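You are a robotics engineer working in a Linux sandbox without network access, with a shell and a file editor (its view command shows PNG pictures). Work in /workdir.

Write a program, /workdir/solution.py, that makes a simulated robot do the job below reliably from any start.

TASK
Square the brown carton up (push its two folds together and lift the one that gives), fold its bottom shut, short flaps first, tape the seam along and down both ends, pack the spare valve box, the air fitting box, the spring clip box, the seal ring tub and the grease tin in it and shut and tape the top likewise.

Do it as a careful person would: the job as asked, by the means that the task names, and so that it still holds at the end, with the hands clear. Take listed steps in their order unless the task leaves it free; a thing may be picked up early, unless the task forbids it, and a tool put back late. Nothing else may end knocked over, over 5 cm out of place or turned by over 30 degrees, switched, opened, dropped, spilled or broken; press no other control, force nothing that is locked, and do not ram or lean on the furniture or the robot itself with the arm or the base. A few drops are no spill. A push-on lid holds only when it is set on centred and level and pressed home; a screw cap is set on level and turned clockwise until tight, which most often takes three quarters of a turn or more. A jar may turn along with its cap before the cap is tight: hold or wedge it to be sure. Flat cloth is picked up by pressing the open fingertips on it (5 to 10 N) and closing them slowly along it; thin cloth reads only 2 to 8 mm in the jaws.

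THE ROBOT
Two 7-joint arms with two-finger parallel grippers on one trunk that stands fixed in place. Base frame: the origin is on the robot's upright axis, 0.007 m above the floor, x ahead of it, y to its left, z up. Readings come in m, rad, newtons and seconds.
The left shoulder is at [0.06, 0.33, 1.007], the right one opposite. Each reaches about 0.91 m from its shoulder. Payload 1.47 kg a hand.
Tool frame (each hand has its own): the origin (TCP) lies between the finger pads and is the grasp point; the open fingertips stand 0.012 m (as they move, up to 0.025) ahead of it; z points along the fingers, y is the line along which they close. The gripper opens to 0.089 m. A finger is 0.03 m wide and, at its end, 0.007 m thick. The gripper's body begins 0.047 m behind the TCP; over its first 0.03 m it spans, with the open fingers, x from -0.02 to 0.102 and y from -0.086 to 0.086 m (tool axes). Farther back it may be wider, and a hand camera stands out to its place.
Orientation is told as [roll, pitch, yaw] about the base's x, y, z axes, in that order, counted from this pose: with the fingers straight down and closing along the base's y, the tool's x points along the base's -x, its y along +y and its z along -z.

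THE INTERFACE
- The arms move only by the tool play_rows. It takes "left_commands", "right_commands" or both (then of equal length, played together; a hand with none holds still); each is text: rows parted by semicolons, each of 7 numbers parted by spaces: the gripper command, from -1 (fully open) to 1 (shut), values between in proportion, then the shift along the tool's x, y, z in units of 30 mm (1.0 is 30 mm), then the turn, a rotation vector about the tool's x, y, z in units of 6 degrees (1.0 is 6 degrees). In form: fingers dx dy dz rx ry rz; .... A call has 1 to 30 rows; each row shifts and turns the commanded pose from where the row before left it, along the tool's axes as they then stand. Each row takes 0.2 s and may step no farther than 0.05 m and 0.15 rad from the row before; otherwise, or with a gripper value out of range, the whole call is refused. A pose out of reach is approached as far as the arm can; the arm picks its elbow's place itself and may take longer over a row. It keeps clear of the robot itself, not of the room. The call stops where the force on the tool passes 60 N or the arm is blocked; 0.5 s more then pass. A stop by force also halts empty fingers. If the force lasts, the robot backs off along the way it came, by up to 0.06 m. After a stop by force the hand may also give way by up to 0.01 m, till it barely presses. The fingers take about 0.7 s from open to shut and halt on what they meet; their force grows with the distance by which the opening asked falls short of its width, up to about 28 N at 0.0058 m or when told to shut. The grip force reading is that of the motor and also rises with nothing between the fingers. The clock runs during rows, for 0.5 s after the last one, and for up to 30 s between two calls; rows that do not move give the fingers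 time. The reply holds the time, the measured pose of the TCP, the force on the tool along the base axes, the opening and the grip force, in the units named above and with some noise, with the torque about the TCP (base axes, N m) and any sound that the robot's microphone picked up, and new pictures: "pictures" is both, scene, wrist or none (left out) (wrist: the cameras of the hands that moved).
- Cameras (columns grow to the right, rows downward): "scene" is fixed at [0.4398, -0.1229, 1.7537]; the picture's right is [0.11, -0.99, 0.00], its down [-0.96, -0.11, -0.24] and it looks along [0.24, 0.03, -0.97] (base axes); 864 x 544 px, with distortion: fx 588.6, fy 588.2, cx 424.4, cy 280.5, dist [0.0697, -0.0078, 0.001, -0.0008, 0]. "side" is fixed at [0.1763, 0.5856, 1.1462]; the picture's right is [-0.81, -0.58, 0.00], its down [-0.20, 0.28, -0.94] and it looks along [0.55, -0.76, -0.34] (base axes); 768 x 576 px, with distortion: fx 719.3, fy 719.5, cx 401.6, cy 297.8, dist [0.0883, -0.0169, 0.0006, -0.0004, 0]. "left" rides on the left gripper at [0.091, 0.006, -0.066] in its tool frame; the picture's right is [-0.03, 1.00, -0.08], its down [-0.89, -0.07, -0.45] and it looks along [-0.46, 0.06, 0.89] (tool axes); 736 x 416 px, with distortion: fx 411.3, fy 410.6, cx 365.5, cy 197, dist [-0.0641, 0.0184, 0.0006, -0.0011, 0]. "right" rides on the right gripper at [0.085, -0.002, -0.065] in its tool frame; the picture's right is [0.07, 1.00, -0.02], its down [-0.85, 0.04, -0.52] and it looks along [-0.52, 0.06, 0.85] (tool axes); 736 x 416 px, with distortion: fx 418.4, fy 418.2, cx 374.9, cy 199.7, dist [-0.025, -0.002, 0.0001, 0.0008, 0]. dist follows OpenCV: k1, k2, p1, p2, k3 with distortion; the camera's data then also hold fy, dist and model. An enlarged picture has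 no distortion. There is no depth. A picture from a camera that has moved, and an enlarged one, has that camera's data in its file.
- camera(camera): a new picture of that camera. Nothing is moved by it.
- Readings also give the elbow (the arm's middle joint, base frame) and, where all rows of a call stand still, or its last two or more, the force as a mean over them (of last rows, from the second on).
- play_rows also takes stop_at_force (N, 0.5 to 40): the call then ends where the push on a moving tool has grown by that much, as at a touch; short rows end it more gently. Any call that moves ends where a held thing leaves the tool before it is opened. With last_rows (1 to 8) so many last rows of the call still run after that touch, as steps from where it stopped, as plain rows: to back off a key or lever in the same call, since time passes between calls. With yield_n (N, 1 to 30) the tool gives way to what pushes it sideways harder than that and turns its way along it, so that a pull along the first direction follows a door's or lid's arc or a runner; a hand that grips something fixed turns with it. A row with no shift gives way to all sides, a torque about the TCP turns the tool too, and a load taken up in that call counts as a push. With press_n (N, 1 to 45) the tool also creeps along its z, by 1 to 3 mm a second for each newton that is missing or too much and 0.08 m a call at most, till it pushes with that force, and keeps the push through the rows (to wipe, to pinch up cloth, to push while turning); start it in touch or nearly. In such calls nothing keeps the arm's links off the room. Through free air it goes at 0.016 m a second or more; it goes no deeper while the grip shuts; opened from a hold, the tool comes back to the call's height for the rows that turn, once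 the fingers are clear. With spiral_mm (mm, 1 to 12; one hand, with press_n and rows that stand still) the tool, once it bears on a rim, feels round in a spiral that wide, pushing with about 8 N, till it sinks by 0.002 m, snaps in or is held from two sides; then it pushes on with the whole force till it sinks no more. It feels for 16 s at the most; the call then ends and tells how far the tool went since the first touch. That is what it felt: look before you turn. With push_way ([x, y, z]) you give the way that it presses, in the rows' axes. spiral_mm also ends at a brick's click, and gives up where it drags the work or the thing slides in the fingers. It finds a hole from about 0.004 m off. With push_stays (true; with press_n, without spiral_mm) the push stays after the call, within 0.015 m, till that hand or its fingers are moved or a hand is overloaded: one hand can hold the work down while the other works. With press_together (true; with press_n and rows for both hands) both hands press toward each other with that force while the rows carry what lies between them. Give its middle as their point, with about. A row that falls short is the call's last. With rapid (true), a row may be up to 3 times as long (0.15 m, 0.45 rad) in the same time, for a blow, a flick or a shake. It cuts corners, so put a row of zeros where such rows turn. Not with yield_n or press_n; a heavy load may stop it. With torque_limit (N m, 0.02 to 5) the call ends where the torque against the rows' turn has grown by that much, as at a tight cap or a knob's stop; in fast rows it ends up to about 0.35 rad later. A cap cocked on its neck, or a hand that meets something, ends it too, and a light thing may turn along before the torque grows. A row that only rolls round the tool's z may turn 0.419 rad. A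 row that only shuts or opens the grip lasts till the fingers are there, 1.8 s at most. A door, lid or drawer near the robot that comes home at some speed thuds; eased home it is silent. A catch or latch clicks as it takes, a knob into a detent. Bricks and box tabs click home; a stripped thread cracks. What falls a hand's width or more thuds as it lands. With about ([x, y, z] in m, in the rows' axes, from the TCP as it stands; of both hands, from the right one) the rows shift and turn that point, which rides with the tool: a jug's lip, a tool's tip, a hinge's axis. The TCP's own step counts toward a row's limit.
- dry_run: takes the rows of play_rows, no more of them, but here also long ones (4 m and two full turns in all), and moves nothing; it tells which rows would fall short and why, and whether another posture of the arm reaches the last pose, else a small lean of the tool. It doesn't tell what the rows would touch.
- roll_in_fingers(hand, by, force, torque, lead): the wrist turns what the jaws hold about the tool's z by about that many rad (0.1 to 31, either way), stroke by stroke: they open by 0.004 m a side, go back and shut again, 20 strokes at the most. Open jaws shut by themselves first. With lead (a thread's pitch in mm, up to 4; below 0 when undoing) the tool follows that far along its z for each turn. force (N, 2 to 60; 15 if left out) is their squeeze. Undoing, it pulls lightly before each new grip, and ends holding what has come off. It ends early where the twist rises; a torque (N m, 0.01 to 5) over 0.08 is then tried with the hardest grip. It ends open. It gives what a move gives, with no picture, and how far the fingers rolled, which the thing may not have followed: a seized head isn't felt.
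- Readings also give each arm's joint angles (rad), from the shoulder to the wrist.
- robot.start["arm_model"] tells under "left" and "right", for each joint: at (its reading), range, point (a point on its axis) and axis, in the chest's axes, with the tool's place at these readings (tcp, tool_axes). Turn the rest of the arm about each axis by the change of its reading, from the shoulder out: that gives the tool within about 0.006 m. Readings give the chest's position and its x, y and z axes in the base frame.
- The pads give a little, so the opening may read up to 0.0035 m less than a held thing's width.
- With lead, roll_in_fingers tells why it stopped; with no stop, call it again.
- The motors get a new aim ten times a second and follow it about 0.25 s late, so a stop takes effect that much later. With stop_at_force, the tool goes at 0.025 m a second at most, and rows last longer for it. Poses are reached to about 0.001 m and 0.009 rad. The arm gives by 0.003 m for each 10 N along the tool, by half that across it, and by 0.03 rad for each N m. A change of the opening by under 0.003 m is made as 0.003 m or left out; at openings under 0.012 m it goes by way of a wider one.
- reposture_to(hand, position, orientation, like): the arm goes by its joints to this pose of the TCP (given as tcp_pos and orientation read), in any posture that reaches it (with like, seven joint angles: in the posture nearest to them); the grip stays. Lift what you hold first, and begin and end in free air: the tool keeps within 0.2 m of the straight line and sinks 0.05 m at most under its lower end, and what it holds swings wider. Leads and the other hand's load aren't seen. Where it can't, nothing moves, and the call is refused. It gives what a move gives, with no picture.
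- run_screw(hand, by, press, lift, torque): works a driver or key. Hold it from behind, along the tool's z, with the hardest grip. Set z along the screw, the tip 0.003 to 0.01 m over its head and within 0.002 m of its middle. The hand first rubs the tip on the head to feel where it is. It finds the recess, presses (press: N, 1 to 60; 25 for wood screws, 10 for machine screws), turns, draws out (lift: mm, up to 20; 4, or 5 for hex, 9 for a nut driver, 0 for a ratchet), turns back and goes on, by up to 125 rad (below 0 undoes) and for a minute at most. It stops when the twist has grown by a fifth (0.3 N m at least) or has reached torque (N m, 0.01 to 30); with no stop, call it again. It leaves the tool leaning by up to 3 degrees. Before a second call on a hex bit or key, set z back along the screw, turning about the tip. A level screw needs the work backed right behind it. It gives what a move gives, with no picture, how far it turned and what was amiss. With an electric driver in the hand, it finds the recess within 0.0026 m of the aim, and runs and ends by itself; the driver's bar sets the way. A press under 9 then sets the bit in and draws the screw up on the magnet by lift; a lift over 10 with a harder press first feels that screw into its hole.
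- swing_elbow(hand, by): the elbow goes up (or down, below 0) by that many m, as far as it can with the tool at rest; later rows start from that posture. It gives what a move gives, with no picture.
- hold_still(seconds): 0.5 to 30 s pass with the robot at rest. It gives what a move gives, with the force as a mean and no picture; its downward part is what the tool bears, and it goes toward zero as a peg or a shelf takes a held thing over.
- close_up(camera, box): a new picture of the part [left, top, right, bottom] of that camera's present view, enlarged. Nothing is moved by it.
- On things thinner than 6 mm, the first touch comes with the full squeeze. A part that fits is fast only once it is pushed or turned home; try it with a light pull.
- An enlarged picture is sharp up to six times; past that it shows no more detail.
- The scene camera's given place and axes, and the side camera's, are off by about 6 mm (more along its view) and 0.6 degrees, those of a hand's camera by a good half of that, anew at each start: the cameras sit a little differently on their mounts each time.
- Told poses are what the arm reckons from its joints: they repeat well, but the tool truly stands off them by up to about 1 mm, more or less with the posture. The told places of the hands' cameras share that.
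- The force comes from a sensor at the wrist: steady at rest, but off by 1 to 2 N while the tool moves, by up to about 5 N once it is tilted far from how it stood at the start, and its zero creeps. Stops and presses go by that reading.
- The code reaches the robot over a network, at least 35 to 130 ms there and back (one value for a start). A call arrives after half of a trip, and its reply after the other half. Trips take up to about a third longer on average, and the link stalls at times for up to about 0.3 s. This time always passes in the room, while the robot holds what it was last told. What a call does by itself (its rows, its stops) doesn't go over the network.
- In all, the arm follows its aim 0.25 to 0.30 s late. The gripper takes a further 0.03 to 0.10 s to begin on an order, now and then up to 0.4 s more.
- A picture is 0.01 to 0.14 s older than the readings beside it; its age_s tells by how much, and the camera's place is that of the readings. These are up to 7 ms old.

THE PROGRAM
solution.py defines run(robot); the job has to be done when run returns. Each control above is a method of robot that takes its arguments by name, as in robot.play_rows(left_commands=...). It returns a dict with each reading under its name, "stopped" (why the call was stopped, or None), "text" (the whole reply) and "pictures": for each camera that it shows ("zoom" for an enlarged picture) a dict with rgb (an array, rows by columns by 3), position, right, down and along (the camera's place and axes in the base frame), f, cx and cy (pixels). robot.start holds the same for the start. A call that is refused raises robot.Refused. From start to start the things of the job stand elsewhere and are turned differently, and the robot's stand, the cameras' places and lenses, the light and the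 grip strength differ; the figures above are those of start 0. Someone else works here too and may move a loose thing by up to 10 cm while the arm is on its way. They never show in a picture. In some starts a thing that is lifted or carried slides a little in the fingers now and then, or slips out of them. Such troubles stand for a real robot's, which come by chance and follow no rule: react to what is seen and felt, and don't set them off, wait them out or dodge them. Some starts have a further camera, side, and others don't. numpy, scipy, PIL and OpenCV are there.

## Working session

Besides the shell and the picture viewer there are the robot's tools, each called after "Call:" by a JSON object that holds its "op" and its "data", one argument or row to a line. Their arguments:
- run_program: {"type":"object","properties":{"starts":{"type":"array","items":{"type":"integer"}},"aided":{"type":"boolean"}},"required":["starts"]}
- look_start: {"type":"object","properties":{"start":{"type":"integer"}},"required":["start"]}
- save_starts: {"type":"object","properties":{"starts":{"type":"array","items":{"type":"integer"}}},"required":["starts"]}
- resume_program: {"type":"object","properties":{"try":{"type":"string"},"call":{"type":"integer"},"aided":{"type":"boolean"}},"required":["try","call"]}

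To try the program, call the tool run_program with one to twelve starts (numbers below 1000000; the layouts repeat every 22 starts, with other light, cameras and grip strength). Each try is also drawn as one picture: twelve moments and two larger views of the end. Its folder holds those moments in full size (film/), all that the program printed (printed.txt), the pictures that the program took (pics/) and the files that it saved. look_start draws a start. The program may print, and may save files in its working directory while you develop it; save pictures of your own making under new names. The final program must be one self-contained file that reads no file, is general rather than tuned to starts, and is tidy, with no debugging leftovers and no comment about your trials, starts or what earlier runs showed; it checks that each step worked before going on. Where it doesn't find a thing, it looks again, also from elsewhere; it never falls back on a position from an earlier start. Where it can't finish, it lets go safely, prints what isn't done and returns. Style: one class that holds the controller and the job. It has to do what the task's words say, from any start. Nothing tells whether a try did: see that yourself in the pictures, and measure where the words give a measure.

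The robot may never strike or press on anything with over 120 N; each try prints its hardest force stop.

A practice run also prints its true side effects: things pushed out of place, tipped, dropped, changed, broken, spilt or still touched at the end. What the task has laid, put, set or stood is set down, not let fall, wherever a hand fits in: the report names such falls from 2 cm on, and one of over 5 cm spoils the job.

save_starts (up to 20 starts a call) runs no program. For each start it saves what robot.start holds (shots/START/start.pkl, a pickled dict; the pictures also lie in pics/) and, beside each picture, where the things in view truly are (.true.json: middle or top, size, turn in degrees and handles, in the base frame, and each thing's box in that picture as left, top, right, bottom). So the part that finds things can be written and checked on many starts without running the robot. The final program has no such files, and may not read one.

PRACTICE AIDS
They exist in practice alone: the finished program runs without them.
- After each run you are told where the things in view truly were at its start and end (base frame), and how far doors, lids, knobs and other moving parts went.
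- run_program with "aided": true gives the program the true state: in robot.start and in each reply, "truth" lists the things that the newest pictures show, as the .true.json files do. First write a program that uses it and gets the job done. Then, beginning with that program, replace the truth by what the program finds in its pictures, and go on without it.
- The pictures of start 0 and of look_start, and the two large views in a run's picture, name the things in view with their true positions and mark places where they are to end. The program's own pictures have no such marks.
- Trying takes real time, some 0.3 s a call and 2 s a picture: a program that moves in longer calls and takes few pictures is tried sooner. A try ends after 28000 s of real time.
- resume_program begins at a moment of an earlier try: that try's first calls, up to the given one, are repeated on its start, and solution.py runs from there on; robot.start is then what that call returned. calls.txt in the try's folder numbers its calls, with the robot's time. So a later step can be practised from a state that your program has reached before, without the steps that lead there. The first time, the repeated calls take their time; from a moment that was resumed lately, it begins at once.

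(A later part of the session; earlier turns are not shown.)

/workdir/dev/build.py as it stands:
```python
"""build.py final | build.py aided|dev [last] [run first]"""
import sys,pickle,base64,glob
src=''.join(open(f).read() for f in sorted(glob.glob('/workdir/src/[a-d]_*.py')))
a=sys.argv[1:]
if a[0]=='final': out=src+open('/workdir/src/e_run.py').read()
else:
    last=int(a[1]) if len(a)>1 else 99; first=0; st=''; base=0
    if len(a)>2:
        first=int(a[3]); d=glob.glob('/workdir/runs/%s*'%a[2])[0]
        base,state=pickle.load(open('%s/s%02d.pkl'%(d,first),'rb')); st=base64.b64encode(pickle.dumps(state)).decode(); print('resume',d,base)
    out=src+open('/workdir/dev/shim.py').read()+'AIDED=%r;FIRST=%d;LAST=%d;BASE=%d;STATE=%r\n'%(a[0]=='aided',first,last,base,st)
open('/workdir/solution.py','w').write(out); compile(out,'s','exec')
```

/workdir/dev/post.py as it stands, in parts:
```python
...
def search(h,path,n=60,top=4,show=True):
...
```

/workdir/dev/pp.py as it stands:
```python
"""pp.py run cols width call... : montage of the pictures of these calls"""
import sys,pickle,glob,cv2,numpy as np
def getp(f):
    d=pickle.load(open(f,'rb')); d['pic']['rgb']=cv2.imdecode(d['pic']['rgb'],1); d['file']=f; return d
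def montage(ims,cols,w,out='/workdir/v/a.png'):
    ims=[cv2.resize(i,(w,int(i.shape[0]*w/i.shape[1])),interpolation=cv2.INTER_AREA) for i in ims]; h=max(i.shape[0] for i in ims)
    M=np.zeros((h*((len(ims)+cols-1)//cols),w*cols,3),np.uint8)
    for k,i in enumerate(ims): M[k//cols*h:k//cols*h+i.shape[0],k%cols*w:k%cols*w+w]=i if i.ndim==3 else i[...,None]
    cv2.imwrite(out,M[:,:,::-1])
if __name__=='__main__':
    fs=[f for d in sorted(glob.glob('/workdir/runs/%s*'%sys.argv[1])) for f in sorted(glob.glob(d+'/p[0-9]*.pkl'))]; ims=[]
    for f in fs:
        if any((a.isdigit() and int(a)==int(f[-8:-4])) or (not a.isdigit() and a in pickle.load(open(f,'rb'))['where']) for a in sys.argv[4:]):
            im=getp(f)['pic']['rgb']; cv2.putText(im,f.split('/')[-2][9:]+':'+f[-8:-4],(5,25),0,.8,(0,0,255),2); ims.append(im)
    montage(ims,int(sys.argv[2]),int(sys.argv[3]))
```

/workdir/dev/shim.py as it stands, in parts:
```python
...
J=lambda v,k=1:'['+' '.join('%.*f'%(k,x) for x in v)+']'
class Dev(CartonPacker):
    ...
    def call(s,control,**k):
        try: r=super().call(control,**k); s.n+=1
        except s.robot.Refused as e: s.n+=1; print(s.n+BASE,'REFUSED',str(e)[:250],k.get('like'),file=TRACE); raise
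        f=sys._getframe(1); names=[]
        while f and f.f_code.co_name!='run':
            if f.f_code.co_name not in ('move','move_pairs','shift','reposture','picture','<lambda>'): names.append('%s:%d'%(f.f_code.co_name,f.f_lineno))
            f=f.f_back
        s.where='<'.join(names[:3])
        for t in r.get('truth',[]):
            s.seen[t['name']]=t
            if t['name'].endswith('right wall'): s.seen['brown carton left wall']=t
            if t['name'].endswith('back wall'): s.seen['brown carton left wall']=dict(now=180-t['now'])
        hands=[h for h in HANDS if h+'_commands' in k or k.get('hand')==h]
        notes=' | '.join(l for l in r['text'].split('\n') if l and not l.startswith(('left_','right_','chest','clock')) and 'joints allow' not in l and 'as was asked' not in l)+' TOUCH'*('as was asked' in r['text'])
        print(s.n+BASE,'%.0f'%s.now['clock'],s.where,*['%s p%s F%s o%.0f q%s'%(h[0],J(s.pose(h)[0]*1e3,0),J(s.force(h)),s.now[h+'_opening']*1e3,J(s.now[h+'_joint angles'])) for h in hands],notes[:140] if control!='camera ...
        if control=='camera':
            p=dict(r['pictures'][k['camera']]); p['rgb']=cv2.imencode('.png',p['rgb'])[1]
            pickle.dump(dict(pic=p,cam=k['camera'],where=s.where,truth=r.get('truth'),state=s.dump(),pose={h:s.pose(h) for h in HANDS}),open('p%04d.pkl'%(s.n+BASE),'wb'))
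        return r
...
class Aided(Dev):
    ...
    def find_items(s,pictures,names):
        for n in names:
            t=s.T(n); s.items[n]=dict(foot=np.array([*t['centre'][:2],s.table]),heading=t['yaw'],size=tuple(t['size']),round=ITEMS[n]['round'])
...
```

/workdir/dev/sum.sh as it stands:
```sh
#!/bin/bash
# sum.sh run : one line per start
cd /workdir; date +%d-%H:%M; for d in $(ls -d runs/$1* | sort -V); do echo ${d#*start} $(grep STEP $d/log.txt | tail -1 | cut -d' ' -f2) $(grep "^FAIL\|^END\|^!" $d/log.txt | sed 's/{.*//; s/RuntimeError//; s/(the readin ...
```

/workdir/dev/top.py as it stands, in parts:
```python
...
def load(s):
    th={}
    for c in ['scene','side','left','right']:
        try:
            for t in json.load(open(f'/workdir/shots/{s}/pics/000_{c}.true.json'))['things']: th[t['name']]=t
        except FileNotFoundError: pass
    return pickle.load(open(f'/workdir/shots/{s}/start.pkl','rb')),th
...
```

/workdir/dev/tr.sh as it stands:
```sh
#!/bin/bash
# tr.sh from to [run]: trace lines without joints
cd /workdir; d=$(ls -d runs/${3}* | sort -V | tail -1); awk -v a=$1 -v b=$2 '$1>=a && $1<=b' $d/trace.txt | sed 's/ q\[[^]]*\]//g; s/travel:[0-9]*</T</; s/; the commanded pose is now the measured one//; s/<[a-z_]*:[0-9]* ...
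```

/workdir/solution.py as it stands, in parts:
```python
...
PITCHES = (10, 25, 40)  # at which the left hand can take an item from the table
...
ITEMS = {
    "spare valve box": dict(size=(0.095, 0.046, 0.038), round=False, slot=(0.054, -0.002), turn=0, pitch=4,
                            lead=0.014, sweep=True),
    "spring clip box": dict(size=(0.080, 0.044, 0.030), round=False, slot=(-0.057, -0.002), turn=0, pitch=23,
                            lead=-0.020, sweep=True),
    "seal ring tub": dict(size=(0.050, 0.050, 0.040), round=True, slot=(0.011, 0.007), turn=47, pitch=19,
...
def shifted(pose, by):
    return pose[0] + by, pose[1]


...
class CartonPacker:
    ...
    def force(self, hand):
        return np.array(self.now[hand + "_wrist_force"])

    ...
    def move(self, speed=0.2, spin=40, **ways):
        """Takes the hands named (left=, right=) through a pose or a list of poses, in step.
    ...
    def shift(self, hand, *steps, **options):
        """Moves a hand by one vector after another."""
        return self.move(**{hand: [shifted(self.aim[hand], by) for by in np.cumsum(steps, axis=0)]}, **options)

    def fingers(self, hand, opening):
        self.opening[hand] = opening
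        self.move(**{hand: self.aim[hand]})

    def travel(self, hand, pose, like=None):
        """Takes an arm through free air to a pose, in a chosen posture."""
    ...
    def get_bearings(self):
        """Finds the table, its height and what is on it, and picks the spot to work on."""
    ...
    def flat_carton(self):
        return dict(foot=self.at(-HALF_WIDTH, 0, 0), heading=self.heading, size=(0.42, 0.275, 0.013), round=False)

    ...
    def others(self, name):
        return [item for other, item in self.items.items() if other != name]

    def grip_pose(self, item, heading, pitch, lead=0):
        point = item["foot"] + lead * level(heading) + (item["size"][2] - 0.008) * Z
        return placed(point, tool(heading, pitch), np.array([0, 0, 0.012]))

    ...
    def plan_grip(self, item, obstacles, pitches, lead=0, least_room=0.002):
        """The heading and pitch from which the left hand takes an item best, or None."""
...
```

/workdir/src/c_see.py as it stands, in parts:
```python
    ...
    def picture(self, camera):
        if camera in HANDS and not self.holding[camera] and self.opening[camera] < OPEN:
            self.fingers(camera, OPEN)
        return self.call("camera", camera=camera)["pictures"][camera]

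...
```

```bash
cd /workdir && dev/sum.sh 043; for s in 1 2 3 9; do grep -v "^STEP" runs/043_start$s/log.txt | sed 's/{.*//' | cut -c1-110 | tr '\n' ';' | sed 's/  */ /g'; echo; done
```

```text
04-14:57
1 10 END 405
2 10 END 425
3 10 END 407
5 4 FAIL 130 ('a move was stopped: stopped in row 4 (left hand): the force on the tool passed its limit at 82 N ') ['fold_shut:844', 'shift:313', 'move:290']
8 5 FAIL 170 ("the roller did not bear on the carton's end") ['tape_seam:953', 'bear_on_wall:940']
9 10 END 415
13 2 FAIL 130 ('the carton does not stay square') ['square_up:645']
14 10 FAIL 388 ('a pose was out of reach') ['tape_seam:970', 'roll:945', 'move:286']
17 5 FAIL 159 ("the roller did not bear on the carton's end") ['tape_seam:953', 'bear_on_wall:940']
19 2 FAIL 119 ('the carton does not stay square') ['square_up:645']
 sleeve [ 0.677 -0.207 0.76 ] 94.0 2.0; sleeve [ 0.677 -0.207 0.769] 94.0 2.0; table 0.7690 [ 0.6591 -0.05 0.769 ] [('[1.00 0.09 0.00]', np.float64(0.518)), ('[0.09 -1.00 0.00]', np.fl; sleeve [ 0.677 -0.207 0.769] 94.0 2.0; sleeve [ 0.66 -0.052 0.769] 91.0 2.0; sleeve [ 0.66 -0.054 0.769] 91.0 40.19999999999999; sleeve [ 0.661 -0.054 0.769] 91.0 91.2; carton off [-0.1 1.0 0.0] 0.0 ; carton off [-1.1 0.0 0.0] 0.0 ; in hand [-191.5 32.6 -0.0] [0.1 -43.6 0.3];[1, 3, 5, 1, 1] 48 ['snap']; carton off [-1.0 -2.0 0.0] -2.0 ; carton off [0.9 1.0 0.0] 0.0 ; carton off [-0.1 1.0 0.0] 0.0 ; carton off [-1.1 0.0 0.0] 0.0 ; carton off [1.0 0.0 0.0] 0.0 ; in hand [-192.0 32.8 -0.7] [0.2 -44.9 0.5];[1, 2, 4, 1, 2] 48 ['snap']; carton off [1.0 -1.0 0.0] 0.0 ;END 405 ;
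 sleeve [ 0.66 -0.237 0.76 ] 86.0 2.0; sleeve [ 0.66 -0.237 0.7643] 86.0 2.0; table 0.7643 [ 0.6131 -0.099 0.7643] [('[1.00 -0.07 0.00]', np.float64(0.484)), ('[-0.07 -1.00 0.00]', np.; sleeve [ 0.66 -0.237 0.7643] 86.0 2.0; sleeve [ 0.614 -0.1 0.7643] 90.0 2.0; sleeve [ 0.615 -0.102 0.7643] 89.0 38.400000000000006; sleeve [ 0.644 -0.096 0.7643] 79.0 87.3; carton off [-0.1 0.0 0.0] 0.0 ; carton off [-0.1 0.0 0.0] 0.0 ; in hand [-191.4 33.9 2.7] [-0.1 -38.1 -0.3];[1, 3, 5, 1, 1] 48 ['snap']; carton off [-8.0 1.0 0.0] -2.0 ; carton off [0.9 2.0 0.0] 0.0 ; carton off [-2.1 1.0 0.0] 0.0 ; carton off [-0.1 0.0 0.0] 0.0 ; carton off [1.0 -1.0 0.0] 0.0 ; in hand [-191.1 34.3 3.3] [0.2 -37.5 0.5];[2, 0, 4, 1, 1] 48 ['snap']; carton off [2.0 -2.0 0.0] 0.0 ;END 425 ;
 sleeve [ 0.604 -0.178 0.76 ] 100.0 2.0; sleeve [ 0.604 -0.178 0.7665] 100.0 2.0; table 0.7665 [ 0.623 -0.086 0.7665] [('[1.00 0.00 0.00]', np.float64(0.49)), ('[0.00 -1.00 0.00]', np.flo; sleeve [ 0.604 -0.178 0.7665] 100.0 2.0; sleeve [ 0.622 -0.091 0.7665] 91.0 2.0; sleeve [ 0.62 -0.09 0.7665] 92.0 37.69999999999999; sleeve [ 0.653 -0.078 0.7665] 77.0 88.7; carton off [1.0 1.0 0.0] 0.0 ; carton off [1.0 -0.0 0.0] 0.0 ; in hand [-192.8 32.4 -2.0] [0.1 -44.8 0.3];[1, 3, 5, 1, 1] 48 ['snap']; carton off [-10.0 3.0 0.0] -2.0 ; carton off [1.0 1.0 0.0] 0.0 ; carton off [0.0 2.0 0.0] -1.0 ; carton off [0.0 -0.0 0.0] 0.0 ; carton off [1.0 -1.0 0.0] 0.0 ; in hand [-193.8 32.1 -1.5] [-0.1 -45.2 -0.1];[1, 3, 5, 1, 2] 48 ['snap']; carton off [3.0 -3.0 0.0] 0.0 ;END 407 ;
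 sleeve [ 0.674 -0.221 0.76 ] 82.0 2.0; sleeve [ 0.674 -0.221 0.7664] 82.0 2.0; table 0.7664 [ 0.6381 -0.0647 0.7664] [('[1.00 -0.07 0.00]', np.float64(0.509)), ('[-0.07 -1.00 0.00]', np.; sleeve [ 0.674 -0.221 0.7664] 82.0 2.0; sleeve [ 0.641 -0.068 0.7664] 90.0 2.0; sleeve [ 0.641 -0.069 0.7664] 90.0 39.599999999999994; sleeve [ 0.674 -0.062 0.7664] 76.0 92.3; carton off [-0.1 0.7 0.0] 0.0 ; carton off [-1.1 -0.3 0.0] 0.0 ; in hand [-192.1 33.5 2.7] [-0.2 -38.0 -0.5];[1, 2, 4, 1, 1] 44 ['snap']; carton off [-12.0 5.0 0.0] -3.0 ; carton off [0.9 1.7 0.0] 0.0 ; carton off [-0.1 1.7 0.0] 0.0 ; carton off [-1.1 0.7 0.0] 0.0 ; carton off [3.0 0.0 0.0] 0.0 ; in hand [-189.6 33.1 2.9] [-0.0 -37.7 -0.1];[1, 3, 5, 1, 2] 48 ['snap']; carton off [-4.0 9.0 0.0] 2.0 ;END 415 ;
```

```bash
cd /workdir; dev/tr.sh 10 62 043_start8 | cut -c1-130; ls runs/043_start8; cat runs/043_start8/printed.txt | tail -5
```

```text
10 18 T l p[559 10 908] F[0.1 0.2 -0.2] o0 
11 20 fingers:317 l p[558 9 909] F[0.3 0.1 -0.2] o89 
12 20 look_closely:383 
13 21 pick:590<put_aside:563<<genexpr>:546 l p[564 -2 837] F[0.3 -0.1 0.2] o72 
14 23 pick:591<put_aside:563<<genexpr>:546 l p[564 -2 805] F[0.3 0.1 -0.1] o72 
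15 24 fingers:317 l p[564 -2 805] F[0.3 0.3 0.6] o55 
16 26 pick:595<put_aside:563<<genexpr>:546 l p[564 -2 876] F[0.1 0.2 -0.7] o55 
17 29 park:615<put_aside:564<<genexpr>:546 l p[668 320 834] F[0.1 0.2 -0.5] o55 
18 31 set_down:608 l p[668 320 805] F[-0.3 0.3 0.1] o55  TOUCH
19 32 fingers:317 l p[668 320 805] F[0.1 0.2 -0.2] o62 
20 33 park:618<put_aside:564<<genexpr>:546 l p[669 320 905] F[0.0 0.2 0.0] o62 
21 34 T l p[648 83 916] F[0.2 0.1 -0.4] o62 
22 36 fingers:317 l p[648 84 916] F[0.2 0.3 0.0] o89 
23 36 look_closely:383 
24 37 pick:590<put_aside:563<<genexpr>:546 l p[658 75 844] F[0.2 0.3 0.2] o65 
25 39 pick:591<put_aside:563<<genexpr>:546 l p[658 75 810] F[0.1 0.3 -0.1] o65 
26 41 fingers:317 l p[658 76 813] F[-2.0 0.3 4.4] o40 heard: crack
27 42 pick:595<put_aside:563<<genexpr>:546 l p[658 76 881] F[0.1 0.2 -2.0] o40 
28 45 park:615<put_aside:564<<genexpr>:546 l p[714 156 843] F[0.2 0.3 -2.1] o40 
29 47 set_down:608 l p[714 155 813] F[0.1 0.2 -1.6] o40  TOUCH
30 49 fingers:317 l p[713 156 812] F[0.1 0.2 0.0] o47 
31 51 park:618<put_aside:564<<genexpr>:546 l p[713 156 911] F[0.3 0.2 0.0] o47 
32 53 T l p[785 112 908] F[0.5 0.3 -0.2] o47 
33 54 fingers:317 l p[785 112 908] F[0.4 0.4 -0.2] o88 
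34 54 look_closely:383 
35 56 pick:590<put_aside:563<<genexpr>:546 l p[815 102 842] F[0.3 0.3 -0.1] o70 
36 57 pick:591<put_aside:563<<genexpr>:546 l p[815 102 809] F[0.3 0.3 -0.2] o70 
37 59 fingers:317 l p[815 102 809] F[0.4 0.4 0.3] o54 
38 60 pick:595<put_aside:563<<genexpr>:546 l p[815 102 879] F[0.4 0.5 -0.6] o54 
39 62 park:615<put_aside:564<<genexpr>:546 l p[785 364 842] F[0.4 0.4 0.5] o54 
40 65 set_down:608 l p[785 364 809] F[0.2 0.3 0.3] o54  TOUCH
41 66 fingers:317 l p[784 364 809] F[0.2 0.4 -0.1] o60 
42 68 park:618<put_aside:564<<genexpr>:546 l p[784 364 908] F[0.2 0.2 -0.1] o60 
43 69 T l p[745 264 929] F[0.1 -0.1 0.3] o60 
44 71 fingers:317 l p[744 264 930] F[0.4 0.2 -0.3] o89 
45 71 look_closely:383 
46 72 T l p[770 262 921] F[0.4 0.2 -0.4] o89 
47 73 drag:359 l p[770 262 845] F[0.2 0.2 0.1] o0 
48 75 press_down:350 l p[769 262 831] F[0.0 0.2 0.5] o0  TOUCH
49 76 press_down:352 l p[771 262 830] F[-11.2 1.5 23.0] o0 
50 77 drag:361 l p[740 258 830] F[2.0 0.0 19.0] o0 
51 78 drag:362 l p[733 259 910] F[0.3 -0.2 0.0] o0 
52 80 T l p[570 240 1220] F[0.3 0.5 -0.2] o0 
53 81 T l p[570 240 1220] F[0.5 0.4 -0.1] o0 
54 82 fingers:317 l p[570 240 1220] F[0.4 0.4 -0.1] o89 
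55 82 look_for_items:378 
56 83 T l p[570 240 1220] F[0.4 0.4 0.0] o89 
57 83 look_for_items:378<make_room:537 
58 85 T r p[562 -140 1288] F[0.2 -0.8 0.2] o89 
59 85 overlook_carton:374 
60 87 T r p[699 -249 885] F[-0.1 0.3 -0.4] o89 
61 88 drag:359 r p[699 -251 809] F[-0.4 0.0 0.2] o89 
62 90 press_down:350 r p[699 -251 796] F[-0.3 -0.3 0.7] o89  TOUCH
calls.txt
film
film.png
log.txt
p0003.pkl
p0004.pkl
p0012.pkl
p0023.pkl
p0034.pkl
p0045.pkl
p0055.pkl
p0057.pkl
p0059.pkl
p0067.pkl
p0080.pkl
p0095.pkl
p0108.pkl
p0118.pkl
p0137.pkl
p0139.pkl
p0148.pkl
p0150.pkl
p0152.pkl
p0156.pkl
p0160.pkl
p0171.pkl
p0172.pkl
pics
printed.txt
s00.pkl
s01.pkl
s02.pkl
s03.pkl
s04.pkl
s05.pkl
solution.py
trace.txt
```

```bash
cd /workdir && grep -n "crack" runs/*/trace.txt runs/*/log.txt runs/*/printed.txt | cut -c1-170; python3 - <<'E'
import pickle,glob,re
for d in sorted(glob.glob('runs/043*'))+['runs/042_start22']:
    p=pickle.load(open(d+'/p0003.pkl','rb'))
    t=[t for t in p['truth'] if 'valve' in t['name']][0]
    L=open(d+'/trace.txt').read().split('\n')
    o=[]
    for i,l in enumerate(L):
        if ' pick:595' in l or ' pick:59' in l and 'fingers' in L[i-1]: o.append(re.search(r'F\[(.*?)\] o(\d+)',L[i-1]).group(2)+'/'+re.search(r'F\[\S+ \S+ (.*?)\] o(\d+)',l).group(1))
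    print(d[5:],t['size'],o)
E
head -30 runs/043_start8/calls.txt | tail -8 | cut -c1-300
```

```text
runs/043_start5/trace.txt:26:26 43 fingers:317<pick:592<put_aside:563 l p[771 42 794] F[-0.2 1.1 2.5] o38 q[0.1 1.1 0.3 1.0 0.6 0.8 -1.5] heard: crack
runs/043_start8/trace.txt:26:26 41 fingers:317<pick:592<put_aside:563 l p[658 76 813] F[-2.0 0.3 4.4] o40 q[0.4 0.7 0.0 1.6 0.1 0.7 -0.3] heard: crack
043_start1 [0.089, 0.043, 0.036] ['55/-0.9', '46/-2.5', '27/-0.2', '41/-1.1', '43/-1.4', '43/-1.7', '41/-0.7', '48/-1.0', '46/-2.0', '55/-0.1']
23 35.8 s camera
24 37.2 s play_rows
25 39.1 s play_rows
26 40.9 s play_rows
27 42.3 s play_rows
28 44.7 s play_rows
29 46.8 s play_rows
30 48.7 s play_rowsTraceback (most recent call last):
  File "<stdin>", line 3, in <module>
FileNotFoundError: [Errno 2] No such file or directory: 'runs/043_start13/p0003.pkl'
```

```bash
cd /workdir && python3 - <<'E'
import pickle,glob,re
for d in sorted(glob.glob('runs/043*'))+['runs/042_start22']:
    p=pickle.load(open(sorted(glob.glob(d+'/p0*.pkl'))[0],'rb'))
    t=[t for t in p['truth'] if 'valve' in t['name']][0]
    L=open(d+'/trace.txt').read().split('\n')
    o=[]
    for i,l in enumerate(L):
        if ' pick:' in l and 'fingers' in L[i-1] and '<pick' in L[i-1]: o.append(re.search(r'F\[(.*?)\] o(\d+)',L[i-1]).group(2)+'/'+re.search(r'F\[\S+ \S+ (.*?)\] o(\d+)',l).group(1))
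    print(d[5:],t['size'],' '.join(o))
E
python3 - <<'E'
import pickle
d=pickle.load(open('/workdir/shots/5/start.pkl','rb')); print([k for k in d]); print(d['text'][:900])
E
python3 dev/pp.py 043_start8 2 600 23 55
```

```text
043_start1 [0.089, 0.043, 0.036] 55/-0.9 46/-2.5 27/-0.2 41/-1.1 43/-1.4 43/-1.7 41/-0.7 48/-1.0 46/-2.0 55/-0.1
043_start13 [0.092, 0.045, 0.037] 47/-0.6 42/-1.6 44/-1.7 54/-0.9
043_start14 [0.09, 0.044, 0.036] 54/-1.0 46/-0.8 41/0.1 43/-0.8 43/-0.9 41/-0.1 53/-0.8 46/-0.4 48/-0.4
043_start17 [0.094, 0.046, 0.038] 51/-1.0 42/-1.4
043_start19 [0.09, 0.043, 0.036] 50/-0.2 42/-3.5 46/-2.2
043_start2 [0.098, 0.047, 0.039] 46/-2.6 50/-2.0 38/0.9 51/0.4 53/0.1 46/-1.8 42/-0.7 53/0.1 49/-1.5 51/-0.6
043_start3 [0.092, 0.044, 0.037] 48/-1.1 50/-0.2 43/-2.3 40/-1.6 43/-2.4 39/-1.1 50/-0.5 47/-1.7 48/-1.3
043_start5 [0.096, 0.046, 0.038] 50/-0.8 38/-2.0 39/-0.1 53/-1.5
043_start8 [0.101, 0.049, 0.04] 55/-0.7 40/-2.0 54/-0.6
043_start9 [0.088, 0.043, 0.035] 46/-1.5 40/-1.2 52/-0.4 42/-0.8 42/-1.6 40/-1.7 48/-0.7 46/-1.3 52/-0.6
042_start22 [0.096, 0.047, 0.039] 48/-0.5 44/-1.9 46/-3.0 46/-3.0 44/-2.6 48/-0.5 50/-2.3 55/-2.0
['stopped', 'text', 'clock', 'left_tcp_pos', 'left_orientation', 'left_wrist_force', 'left_moment', 'left_opening', 'left_finger_force', 'left_joint angles', 'left_elbow', 'right_tcp_pos', 'right_orientation', 'right_wrist_force', 'right_moment', 'right_opening', 'right_finger_force', 'right_joint angles', 'right_elbow', 'chest position', 'chest axes', 'pictures', 'arm_model']
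clock: 0.0
left_tcp_pos: [0.4435, 0.1314, 1.0157]
left_orientation: [-0.002, 0.004, 0.005]
left_wrist_force: [0.0, 0.0, 0.0]
left_moment: [0.0, 0.0, 0.0]
left_opening: 0.0888
left_finger_force: 0.1
left_joint angles: [0.813, -0.159, -0.314, 2.065, -0.049, 1.23, -2.618]
left_elbow: [0.0742, 0.3389, 1.3041]
right_tcp_pos: [0.4582, -0.1989, 1.0235]
right_orientation: [0.0, 0.001, 0.002]
right_wrist_force: [0.0, 0.0, 0.0]
right_moment: [0.0, 0.0, 0.0]
right_opening: 0.0888
right_finger_force: 0.0
right_joint angles: [1.669, -0.555, -1.1, 2.061, -0.497, 1.381, -2.402]
right_elbow: [0.1198, -0.459, 1.269]
chest position: [0.0002, 0.0002, 1.0069]
chest axes: [[1.0, 0.0003, 0.0], [-0.0003, 1.0, 0.0], [0.0, 0.0, 1.0]]
```

View /workdir/v/a.png

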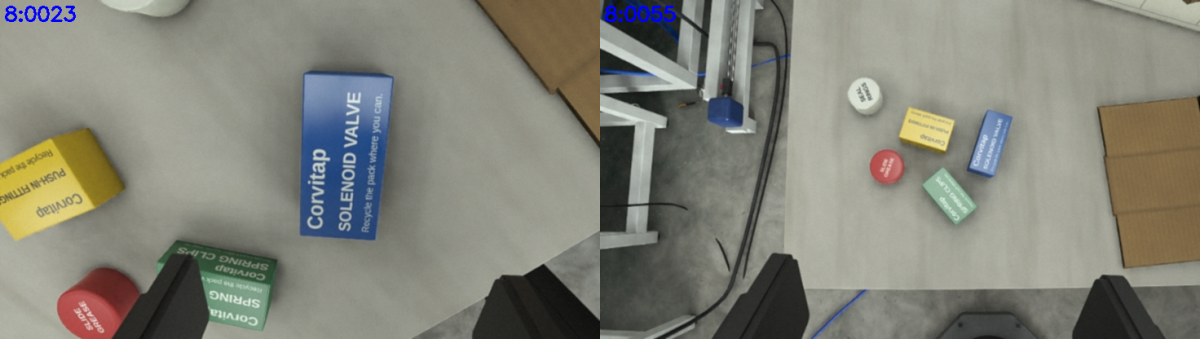

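```bash
cd /workdir && python3 - <<'E'
s=open('dev/build.py').read()
s=s.replace("a=sys.argv[1:]\n","a=sys.argv[1:]; extra=''\nif a[-1].endswith('.py'): extra=open(a.pop()).read()\n").replace("open('/workdir/solution.py','w')","out+=extra\nopen('/workdir/solution.py','w')")
open('dev/build.py','w').write(s)
s=open('dev/shim.py').read()
s=s.replace("o%.0f q%s'%(h[0],J(s.pose(h)[0]*1e3,0),J(s.force(h)),s.now[h+'_opening']*1e3,","o%.1f/%.0f q%s'%(h[0],J(s.pose(h)[0]*1e3,0),J(s.force(h)),s.now[h+'_opening']*1e3,s.now[h+'_finger_force'],")
open('dev/shim.py','w').write(s)
E
cat > dev/g1.py <<'E'
def exp(s):
    s.get_bearings()
    for name in ITEMS:
        item=s.items[name]; g=s.plan_grip(item,s.others(name)+[s.flat_carton()],PITCHES)
        if not g: print(name,'no grip'); continue
        pose=s.grip_pose(item,*g); w=item['size'][1]
        s.travel('left',shifted(pose,.1*Z)); s.opening['left']=w+.016
        s.move(left=shifted(pose,.03*Z),speed=.1); s.move(left=pose,stop_at_force=5)
        out=[]
        for d in (-1,0,1,2,3,4,5,6,7,8,10,14):
            s.fingers('left',w+.006); s.sounds=[]; s.fingers('left',w-d*1e-3)
            o,f=s.now['left_opening'],s.now['left_finger_force']
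            s.call('hold_still',seconds=.5); f0=s.force('left')[2]
            s.shift('left',.008*Z,speed=.05); s.call('hold_still',seconds=.5)
            out.append('%d:%.1f/%.1f,%.1f/%.1f w%.1f%s'%(d,(w-o)*1e3,f,(w-s.now['left_opening'])*1e3,s.now['left_finger_force'],f0-s.force('left')[2],s.sounds or '')); s.move(left=pose,speed=.05)
        print(name,w,' '.join(out)); s.fingers('left',w+.016); s.shift('left',.1*Z)
    out=[]
    for o in (.06,.05,.045,.04,.03,.04,.0385,.037): s.fingers('left',o); out.append('%.1f:%.1f/%.1f'%(o*1e3,s.now['left_opening']*1e3,s.now['left_finger_force']))
    print('empty',*out)
Dev.steps=lambda s:[('exp',lambda:exp(s))]
E
python3 dev/build.py aided dev/g1.py
```

```text
(no output)
```

Call:
{"op": "run_program", "data": {
  "starts": [5,8],
  "aided": true
}}

```text
start 5: the program ran to its end; ended at 426 s after 403 calls; force stops 0; side effects: sp valve broken; sp clips broken; picture: runs/044_start5/film.png
truly, at the start (base frame, m): brown carton middle [0.663, -0.175, 0.756], turned -91.0 degrees; spare valve box middle [0.772, 0.034, 0.773], turned -79.0 degrees; brown carton inside top [0.619, -0.174, 0.842], turned -91.0 degrees; air fitting box middle [0.633, 0.183, 0.771], turned 152.0 degrees; spring clip box middle [0.743, 0.247, 0.769], turned 14.0 degrees; seal ring tub middle [0.865, 0.065, 0.774], turned -72.0 degrees; grease tin middle [0.669, 0.041, 0.771], turned 139.0 degrees; brown carton front bottom flap middle [0.569, -0.173, 0.756], turned to 0.0 degrees (shut 90.0, open 0.0); brown carton left bottom flap middle [0.574, -0.138, 0.762], turned to 0.0 degrees (shut 90.0, open 0.0); brown carton back bottom flap middle [0.565, -0.343, 0.765], turned to 0.0 degrees (shut 90.0, open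 0.0); brown carton left wall middle [0.664, -0.14, 0.762], turned to 2.0 degrees (shut 90.0, open 0.0); brown carton right bottom flap middle [0.568, -0.378, 0.759], turned to -0.0 degrees (shut 90.0, open 0.0); brown carton back wall middle [0.659, -0.345, 0.765], turned to 178.0 degrees (shut 90.0, open 0.0); brown carton right wall middle [0.658, -0.38, 0.759], turned to 2.0 degrees (shut 90.0, open 0.0); brown carton left top flap middle [0.754, -0.142, 0.762], turned to 0.0 degrees (shut 90.0, open 0.0); brown carton front top flap middle [0.757, -0.177, 0.756], turned to 0.0 degrees (shut 90.0, open 0.0)
truly, at the end (base frame, m): brown carton middle [0.663, -0.175, 0.756], turned -91.0 degrees; spare valve box middle [0.772, 0.032, 0.773], turned -79.0 degrees; brown carton inside top [0.619, -0.174, 0.842], turned -91.0 degrees; air fitting box middle [0.635, 0.274, 0.771], turned 150.0 degrees; spring clip box middle [0.743, 0.247, 0.769], turned 13.0 degrees; seal ring tub middle [0.865, 0.064, 0.774], turned -73.0 degrees; grease tin middle [0.669, 0.041, 0.771], turned 140.0 degrees; brown carton left wall middle [0.664, -0.14, 0.762], turned to 2.0 degrees (shut 90.0, open 0.0); brown carton left bottom flap middle [0.574, -0.138, 0.762], turned to 0.0 degrees (shut 90.0, open 0.0); brown carton left top flap middle [0.754, -0.142, 0.762], turned to 0.0 degrees (shut 90.0, open 0.0); brown carton front bottom flap middle [0.569, -0.173, 0.756], turned to 0.0 degrees (shut 90.0, open 0.0); brown carton front top flap middle [0.757, -0.177, 0.756], turned to 0.0 degrees (shut 90.0, open 0.0); brown carton back wall middle [0.659, -0.345, 0.765], turned to 178.0 degrees (shut 90.0, open 0.0); brown carton back bottom flap middle [0.565, -0.343, 0.765],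 turned to 0.0 degrees (shut 90.0, open 0.0); brown carton back top flap middle [0.753, -0.347, 0.765], turned to 0.0 degrees (shut 90.0, open 0.0); brown carton right wall middle [0.658, -0.38, 0.759], turned to 2.0 degrees (shut 90.0, open 0.0)
truly, parts that move: brown carton front bottom flap turns from 90 (shut) to 0 (open) degrees: 0 at the start, 0 to 0 on the way, 0 at the end; brown carton left bottom flap turns from 90 (shut) to 0 (open) degrees: 0 at the start, 0 to 0 on the way, 0 at the end; brown carton back bottom flap turns from 90 (shut) to 0 (open) degrees: 0 at the start, 0 to 0 on the way, 0 at the end; brown carton left wall turns from 90 (shut) to 0 (open) degrees: 2 at the start, 2 to 2 on the way, 2 at the end; brown carton right bottom flap turns from 90 (shut) to 0 (open) degrees: -0 at the start, -0 to -0 on the way, -0 at the end; brown carton back wall turns from 90 (shut) to 0 (open) degrees: 178 at the start, 178 to 178 on the way, 178 at the end; brown carton right wall turns from 90 (shut) to 0 (open) degrees: 2 at the start, 2 to 2 on the way, 2 at the end; brown carton left top flap turns from 90 (shut) to 0 (open) degrees: 0 at the start, 0 to 0 on the way, 0 at the end

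start 8: the program ran to its end; ended at 353 s after 325 calls; force stops 0; side effects: sp valve broken; sp clips broken; picture: runs/044_start8/film.png
truly, at the start (base frame, m): brown carton middle [0.677, -0.167, 0.768], turned -82.0 degrees; spare valve box middle [0.66, 0.074, 0.787], turned -39.0 degrees; brown carton inside top [0.633, -0.174, 0.855], turned -82.0 degrees; air fitting box middle [0.767, 0.262, 0.785], turned 75.0 degrees; spring clip box middle [0.629, 0.217, 0.783], turned 43.0 degrees; seal ring tub middle [0.82, 0.101, 0.786], turned 9.0 degrees; grease tin middle [0.565, -0.004, 0.783], turned -80.0 degrees; brown carton left bottom flap middle [0.583, -0.146, 0.775], turned to 0.0 degrees (shut 90.0, open 0.0); brown carton front bottom flap middle [0.585, -0.181, 0.768], turned to 0.0 degrees (shut 90.0, open 0.0)
truly, at the end (base frame, m): brown carton middle [0.677, -0.167, 0.768], turned -82.0 degrees; spare valve box middle [0.66, 0.074, 0.787], turned -39.0 degrees; brown carton inside top [0.633, -0.174, 0.855], turned -82.0 degrees; air fitting box middle [0.767, 0.262, 0.785], turned 75.0 degrees; spring clip box middle [0.629, 0.217, 0.783], turned 43.0 degrees; seal ring tub middle [0.821, 0.101, 0.786], turned 9.0 degrees; grease tin middle [0.574, 0.073, 0.783], turned -80.0 degrees; brown carton left bottom flap middle [0.583, -0.146, 0.775], turned to 0.0 degrees (shut 90.0, open 0.0); brown carton left wall middle [0.672, -0.132, 0.775], turned to 2.0 degrees (shut 90.0, open 0.0); brown carton front bottom flap middle [0.585, -0.181, 0.768], turned to 0.0 degrees (shut 90.0, open 0.0); brown carton left top flap middle [0.761, -0.119, 0.775], turned to 0.0 degrees (shut 90.0, open 0.0); brown carton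 front top flap middle [0.77, -0.153, 0.768], turned to 0.0 degrees (shut 90.0, open 0.0); brown carton back bottom flap middle [0.609, -0.349, 0.778], turned to 0.0 degrees (shut 90.0, open 0.0); brown carton back wall middle [0.702, -0.335, 0.778], turned to 178.0 degrees (shut 90.0, open 0.0); brown carton right bottom flap middle [0.618, -0.383, 0.771], turned to -0.0 degrees (shut 90.0, open 0.0); brown carton back top flap middle [0.795, -0.321, 0.778], turned to 0.0 degrees (shut 90.0, open 0.0)
truly, parts that move: brown carton left bottom flap turns from 90 (shut) to 0 (open) degrees: 0 at the start, 0 to 0 on the way, 0 at the end; brown carton front bottom flap turns from 90 (shut) to 0 (open) degrees: 0 at the start, 0 to 0 on the way, 0 at the end; brown carton left wall turns from 90 (shut) to 0 (open) degrees: 2 at the start, 2 to 2 on the way, 2 at the end; brown carton left top flap turns from 90 (shut) to 0 (open) degrees: 0 at the start, 0 to 0 on the way, 0 at the end; brown carton front top flap turns from 90 (shut) to 0 (open) degrees: 0 at the start, 0 to 0 on the way, 0 at the end; brown carton back wall turns from 90 (shut) to 0 (open) degrees: 178 at the start, 178 to 178 on the way, 178 at the end; brown carton back top flap turns from 90 (shut) to 0 (open) degrees: 0 at the start, 0 to 0 on the way, 0 at the end; brown carton back bottom flap turns from 90 (shut) to 0 (open) degrees: 0 at the start, 0 to 0 on the way, 0 at the end
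```

```bash
cd /workdir && for d in runs/044*; do grep -v "sleeve\|table\|STEP\|END" $d/log.txt; done
```

```text
spare valve box 0.046 -1:-1.3/0.0,-1.3/0.0 w0.2 0:-0.5/0.3,-0.5/0.2 w0.4 1:4.8/16.4,0.1/0.1 w-0.1['crack'] 2:2.0/0.0,2.0/0.0 w0.2 3:2.9/0.0,2.9/0.0 w0.4 4:4.0/0.3,4.0/0.2 w0.2 5:4.3/1.0,4.3/1.7 w2.3 6:4.8/3.2,4.8/3.3 w2.1 7:5.1/5.4,5.1/4.9 w4.6 8:5.1/7.8,5.1/7.9 w2.1 10:6.0/12.9,6.0/12.3 w2.1 14:9.3/14.7,9.6/15.5 w4.9
spring clip box 0.044 -1:-1.1/0.0,-1.1/0.1 w0.2 0:-0.5/0.5,-0.5/0.1 w0.4 1:0.0/1.6,0.0/1.6 w1.8 2:0.3/4.3,0.3/3.8 w2.3 3:0.9/5.2,0.9/5.1 w1.8 4:1.7/6.3,1.7/7.1 w2.0 5:2.8/8.2,2.8/8.0 w3.6 6:3.7/8.7,3.7/8.6 w1.9 7:4.5/9.2,4.5/8.5 w1.7['crack'] 8:4.8/9.3,4.8/8.8 w1.8 10:6.8/11.0,6.8/10.3 w1.6 14:10.4/12.6,10.4/12.9 w1.7
seal ring tub 0.053 -1:-1.3/0.0,-1.3/0.1 w0.0 0:-0.2/0.1,-0.2/0.1 w0.1 1:0.6/0.1,0.6/0.4 w0.6 2:0.6/27.5,0.6/26.9 w0.5 3:0.6/17.7,0.6/17.3 w0.8 4:0.6/17.8,0.6/17.3 w0.4 5:0.6/18.5,0.6/18.5 w0.6 6:0.6/18.1,0.6/17.9 w0.6 7:0.6/16.6,0.6/16.5 w0.5 8:0.6/22.3,0.6/22.6 w0.3 10:0.6/27.2,0.6/27.0 w2.9 14:0.6/28.2,0.6/28.0 w1.0
air fitting box 0.05 -1:-1.2/0.0,-1.2/0.1 w0.3 0:-0.1/0.1,-0.1/0.1 w0.1 1:1.3/0.0,1.3/0.0 w0.3 2:2.1/0.0,2.1/0.1 w0.3 3:3.2/0.0,3.2/0.1 w0.2 4:4.1/0.0,4.1/0.1 w0.0 5:5.2/0.1,5.2/0.0 w0.3 6:6.0/0.0,6.0/0.1 w0.0 7:7.2/0.0,7.2/0.1 w0.1 8:8.0/0.1,8.0/0.0 w0.1 10:10.0/0.1,10.0/0.1 w0.1 14:13.9/0.0,13.9/0.0 w0.3
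grease tin 0.051 -1:-1.1/0.0,-1.1/0.0 w0.3 0:0.3/0.1,0.3/0.0 w0.2 1:0.6/0.5,0.6/0.5 w1.2 2:0.6/2.4,0.6/1.9 w0.8 3:0.6/18.0,0.6/17.9 w1.2 4:0.6/17.3,0.6/17.5 w1.1 5:0.6/18.4,0.6/18.4 w1.0 6:0.6/15.7,0.6/16.0 w1.2 7:0.6/16.3,0.6/16.6 w1.0 8:0.6/22.0,0.6/22.1 w1.1 10:0.6/22.2,0.6/27.3 w1.2 14:0.6/27.8,0.6/28.3 w1.5
empty 60.0:59.9/0.0 50.0:50.1/0.1 45.0:45.1/0.1 40.0:40.0/0.1 30.0:30.0/0.1 40.0:40.0/0.0 38.5:40.0/0.0 37.0:37.2/0.0
spare valve box 0.049 -1:-0.9/0.1,-0.9/0.0 w-0.1 0:-0.2/0.4,-0.2/0.0 w0.3 1:0.6/1.2,0.6/1.0 w2.1 2:0.6/3.3,1.0/3.2 w2.3 3:1.0/4.8,1.0/5.2 w2.3 4:1.0/7.6,1.0/7.8 w2.5 5:1.5/10.8,1.5/10.2 w2.3 6:1.7/12.3,1.7/12.1 w3.3 7:3.0/14.3,3.0/13.3 w2.1 8:3.9/14.9,3.9/14.3 w2.5 10:5.1/15.1,5.1/15.2 w2.4['crack'] 14:8.2/15.1,8.2/15.3 w1.8
spring clip box 0.047 -1:-1.4/0.2,-1.4/0.2 w0.3 0:-0.5/0.0,-0.5/0.2 w0.1 1:0.2/0.1,0.2/0.4 w-0.5 2:1.0/3.9,1.0/3.6 w1.6 3:1.0/5.1,1.0/4.7 w1.4 4:1.4/7.1,1.4/7.2 w1.9 5:1.9/10.6,1.9/9.7 w1.6 6:2.1/10.0,2.6/10.2 w1.3 7:3.3/11.5,3.8/11.0 w1.2 8:4.6/11.4,4.6/11.1 w1.8['crack'] 10:6.2/13.1,6.2/12.8 w1.5 14:9.1/14.1,9.1/14.0 w2.9
seal ring tub 0.054 -1:-1.6/0.2,-1.6/0.0 w-0.1 0:-0.4/0.0,-0.4/0.0 w0.2 1:0.4/0.3,0.4/0.6 w0.8 2:0.4/17.3,0.4/17.2 w0.6 3:0.4/18.0,0.4/17.9 w0.8 4:0.4/18.4,0.4/18.5 w0.6 5:0.4/18.1,0.4/18.5 w0.8 6:0.4/18.6,0.4/18.2 w3.0 7:0.4/16.7,0.4/16.6 w0.7 8:0.4/22.5,0.4/21.9 w3.1 10:0.4/25.3,0.4/25.2 w0.8 14:0.4/27.5,0.4/27.9 w1.0
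air fitting box no grip
grease tin 0.056 -1:-1.6/0.0,-1.6/0.0 w0.1 0:-0.4/0.0,-0.4/0.1 w0.0 1:0.8/0.0,0.4/0.0 w-0.1 2:1.6/0.1,1.6/0.1 w0.1 3:2.8/0.1,2.8/0.0 w0.1 4:3.6/0.0,3.6/0.0 w0.2 5:4.8/0.1,4.8/0.1 w0.1 6:5.6/0.0,5.6/0.0 w0.1 7:6.8/0.1,6.8/0.1 w0.1 8:7.6/0.0,7.6/0.1 w0.2 10:9.6/0.1,9.6/0.1 w0.1 14:13.6/0.0,13.6/0.0 w0.3
empty 60.0:60.4/0.0 50.0:50.4/0.1 45.0:45.1/0.1 40.0:40.4/0.1 30.0:30.4/0.0 40.0:40.4/0.1 38.5:40.4/0.0 37.0:37.2/0.1
```

```bash
cd /workdir; python3 - <<'E'
import pickle,glob,re,numpy as np
for d in sorted(glob.glob('runs/04[0-3]*')):
    L=open(d+'/trace.txt').read().split('\n'); o=[]; last=None
    for i,l in enumerate(L):
        if 'look_closely' in l and 'travel' not in l and 'fingers' not in l: last=pickle.load(open(d+'/p%04d.pkl'%int(l.split()[0]),'rb'))
        if 'fingers' in l and '<pick' in l and 'look' not in l:
            p=np.array(re.search(r'p\[(.*?)\]',l).group(1).split(),float)/1e3
            t=min([t for t in last['truth'] if 'carton' not in t['name'] and 'centre' in t],key=lambda t:np.linalg.norm(t['centre']-p))
            if 'box' in t['name']: o.append('%s%d'%(t['name'].split()[1][0],t['size'][1]*1e3-int(re.search(r' o(\d+)',l).group(1))+.5))
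    print(d[5:],' '.join(o))
E
```

```text
040_start22 
040_start44 
040_start66 
041_start22 c1 v1
042_start22 c1 v1 v1 c1 f1
043_start1 f1 c14 c0 v0 v0 c0 f1
043_start13 c1 v1
043_start14 f1 c1 v1 v1 c1 f1
043_start17 c2
043_start19 v1 f1
043_start2 v1 f2 v1 c3 f3
043_start3 v1 c3 v1 c4 f1
043_start5 v8
043_start8 v9
043_start9 f0 c1 v1 v1 c1 f0
```

```bash
cd /workdir && cat > dev/g1.py <<'E'
def exp(s):
    s.get_bearings()
    for name in ITEMS:
        if ITEMS[name]['round']: continue
        for _ in range(2):
            s.find_items(None,[name]); item=s.items[name]; g=s.plan_grip(item,s.others(name)+[s.flat_carton()],PITCHES)
            if not g: break
            pose=s.grip_pose(item,*g); w=item['size'][1]
            s.travel('left',shifted(pose,.1*Z)); s.opening['left']=w+.016
            s.move(left=shifted(pose,.035*Z),speed=.1); s.call('hold_still',seconds=2); s.picture('left')
        if not g: print(name,'no grip'); continue
        s.move(left=pose,stop_at_force=5)
        out=[]
        for d in (3,3.5,4,4.5,5,4,3.5,3,2.75,2.5,2.25,2,1.8,1.6,1.4,1.2,1,.8,.6,.4,1,1.5,2,3,4,5,6,7,8,10,14):
            s.fingers('left',w+.006); s.sounds=[]; t=s.now['clock']; s.fingers('left',w-d*1e-3); t=s.now['clock']-t
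            o,f=s.now['left_opening'],s.now['left_finger_force']
            s.call('hold_still',seconds=1.5); f2=s.now['left_finger_force']
            out.append('%g:%.1f/%.0f%s%s%s'%(d,(w-o)*1e3,f,',%.1f/%.0f'%((w-s.now['left_opening'])*1e3,f2) if abs(f2-f)>2 else '',' t%.1f'%t if t>1.9 else '',s.sounds or ''))
        print(name,w,' '.join(out)); s.fingers('left',w+.016); s.shift('left',.1*Z)
Dev.steps=lambda s:[('exp',lambda:exp(s))]
E
python3 dev/build.py aided dev/g1.py
```

```text
(no output)
```

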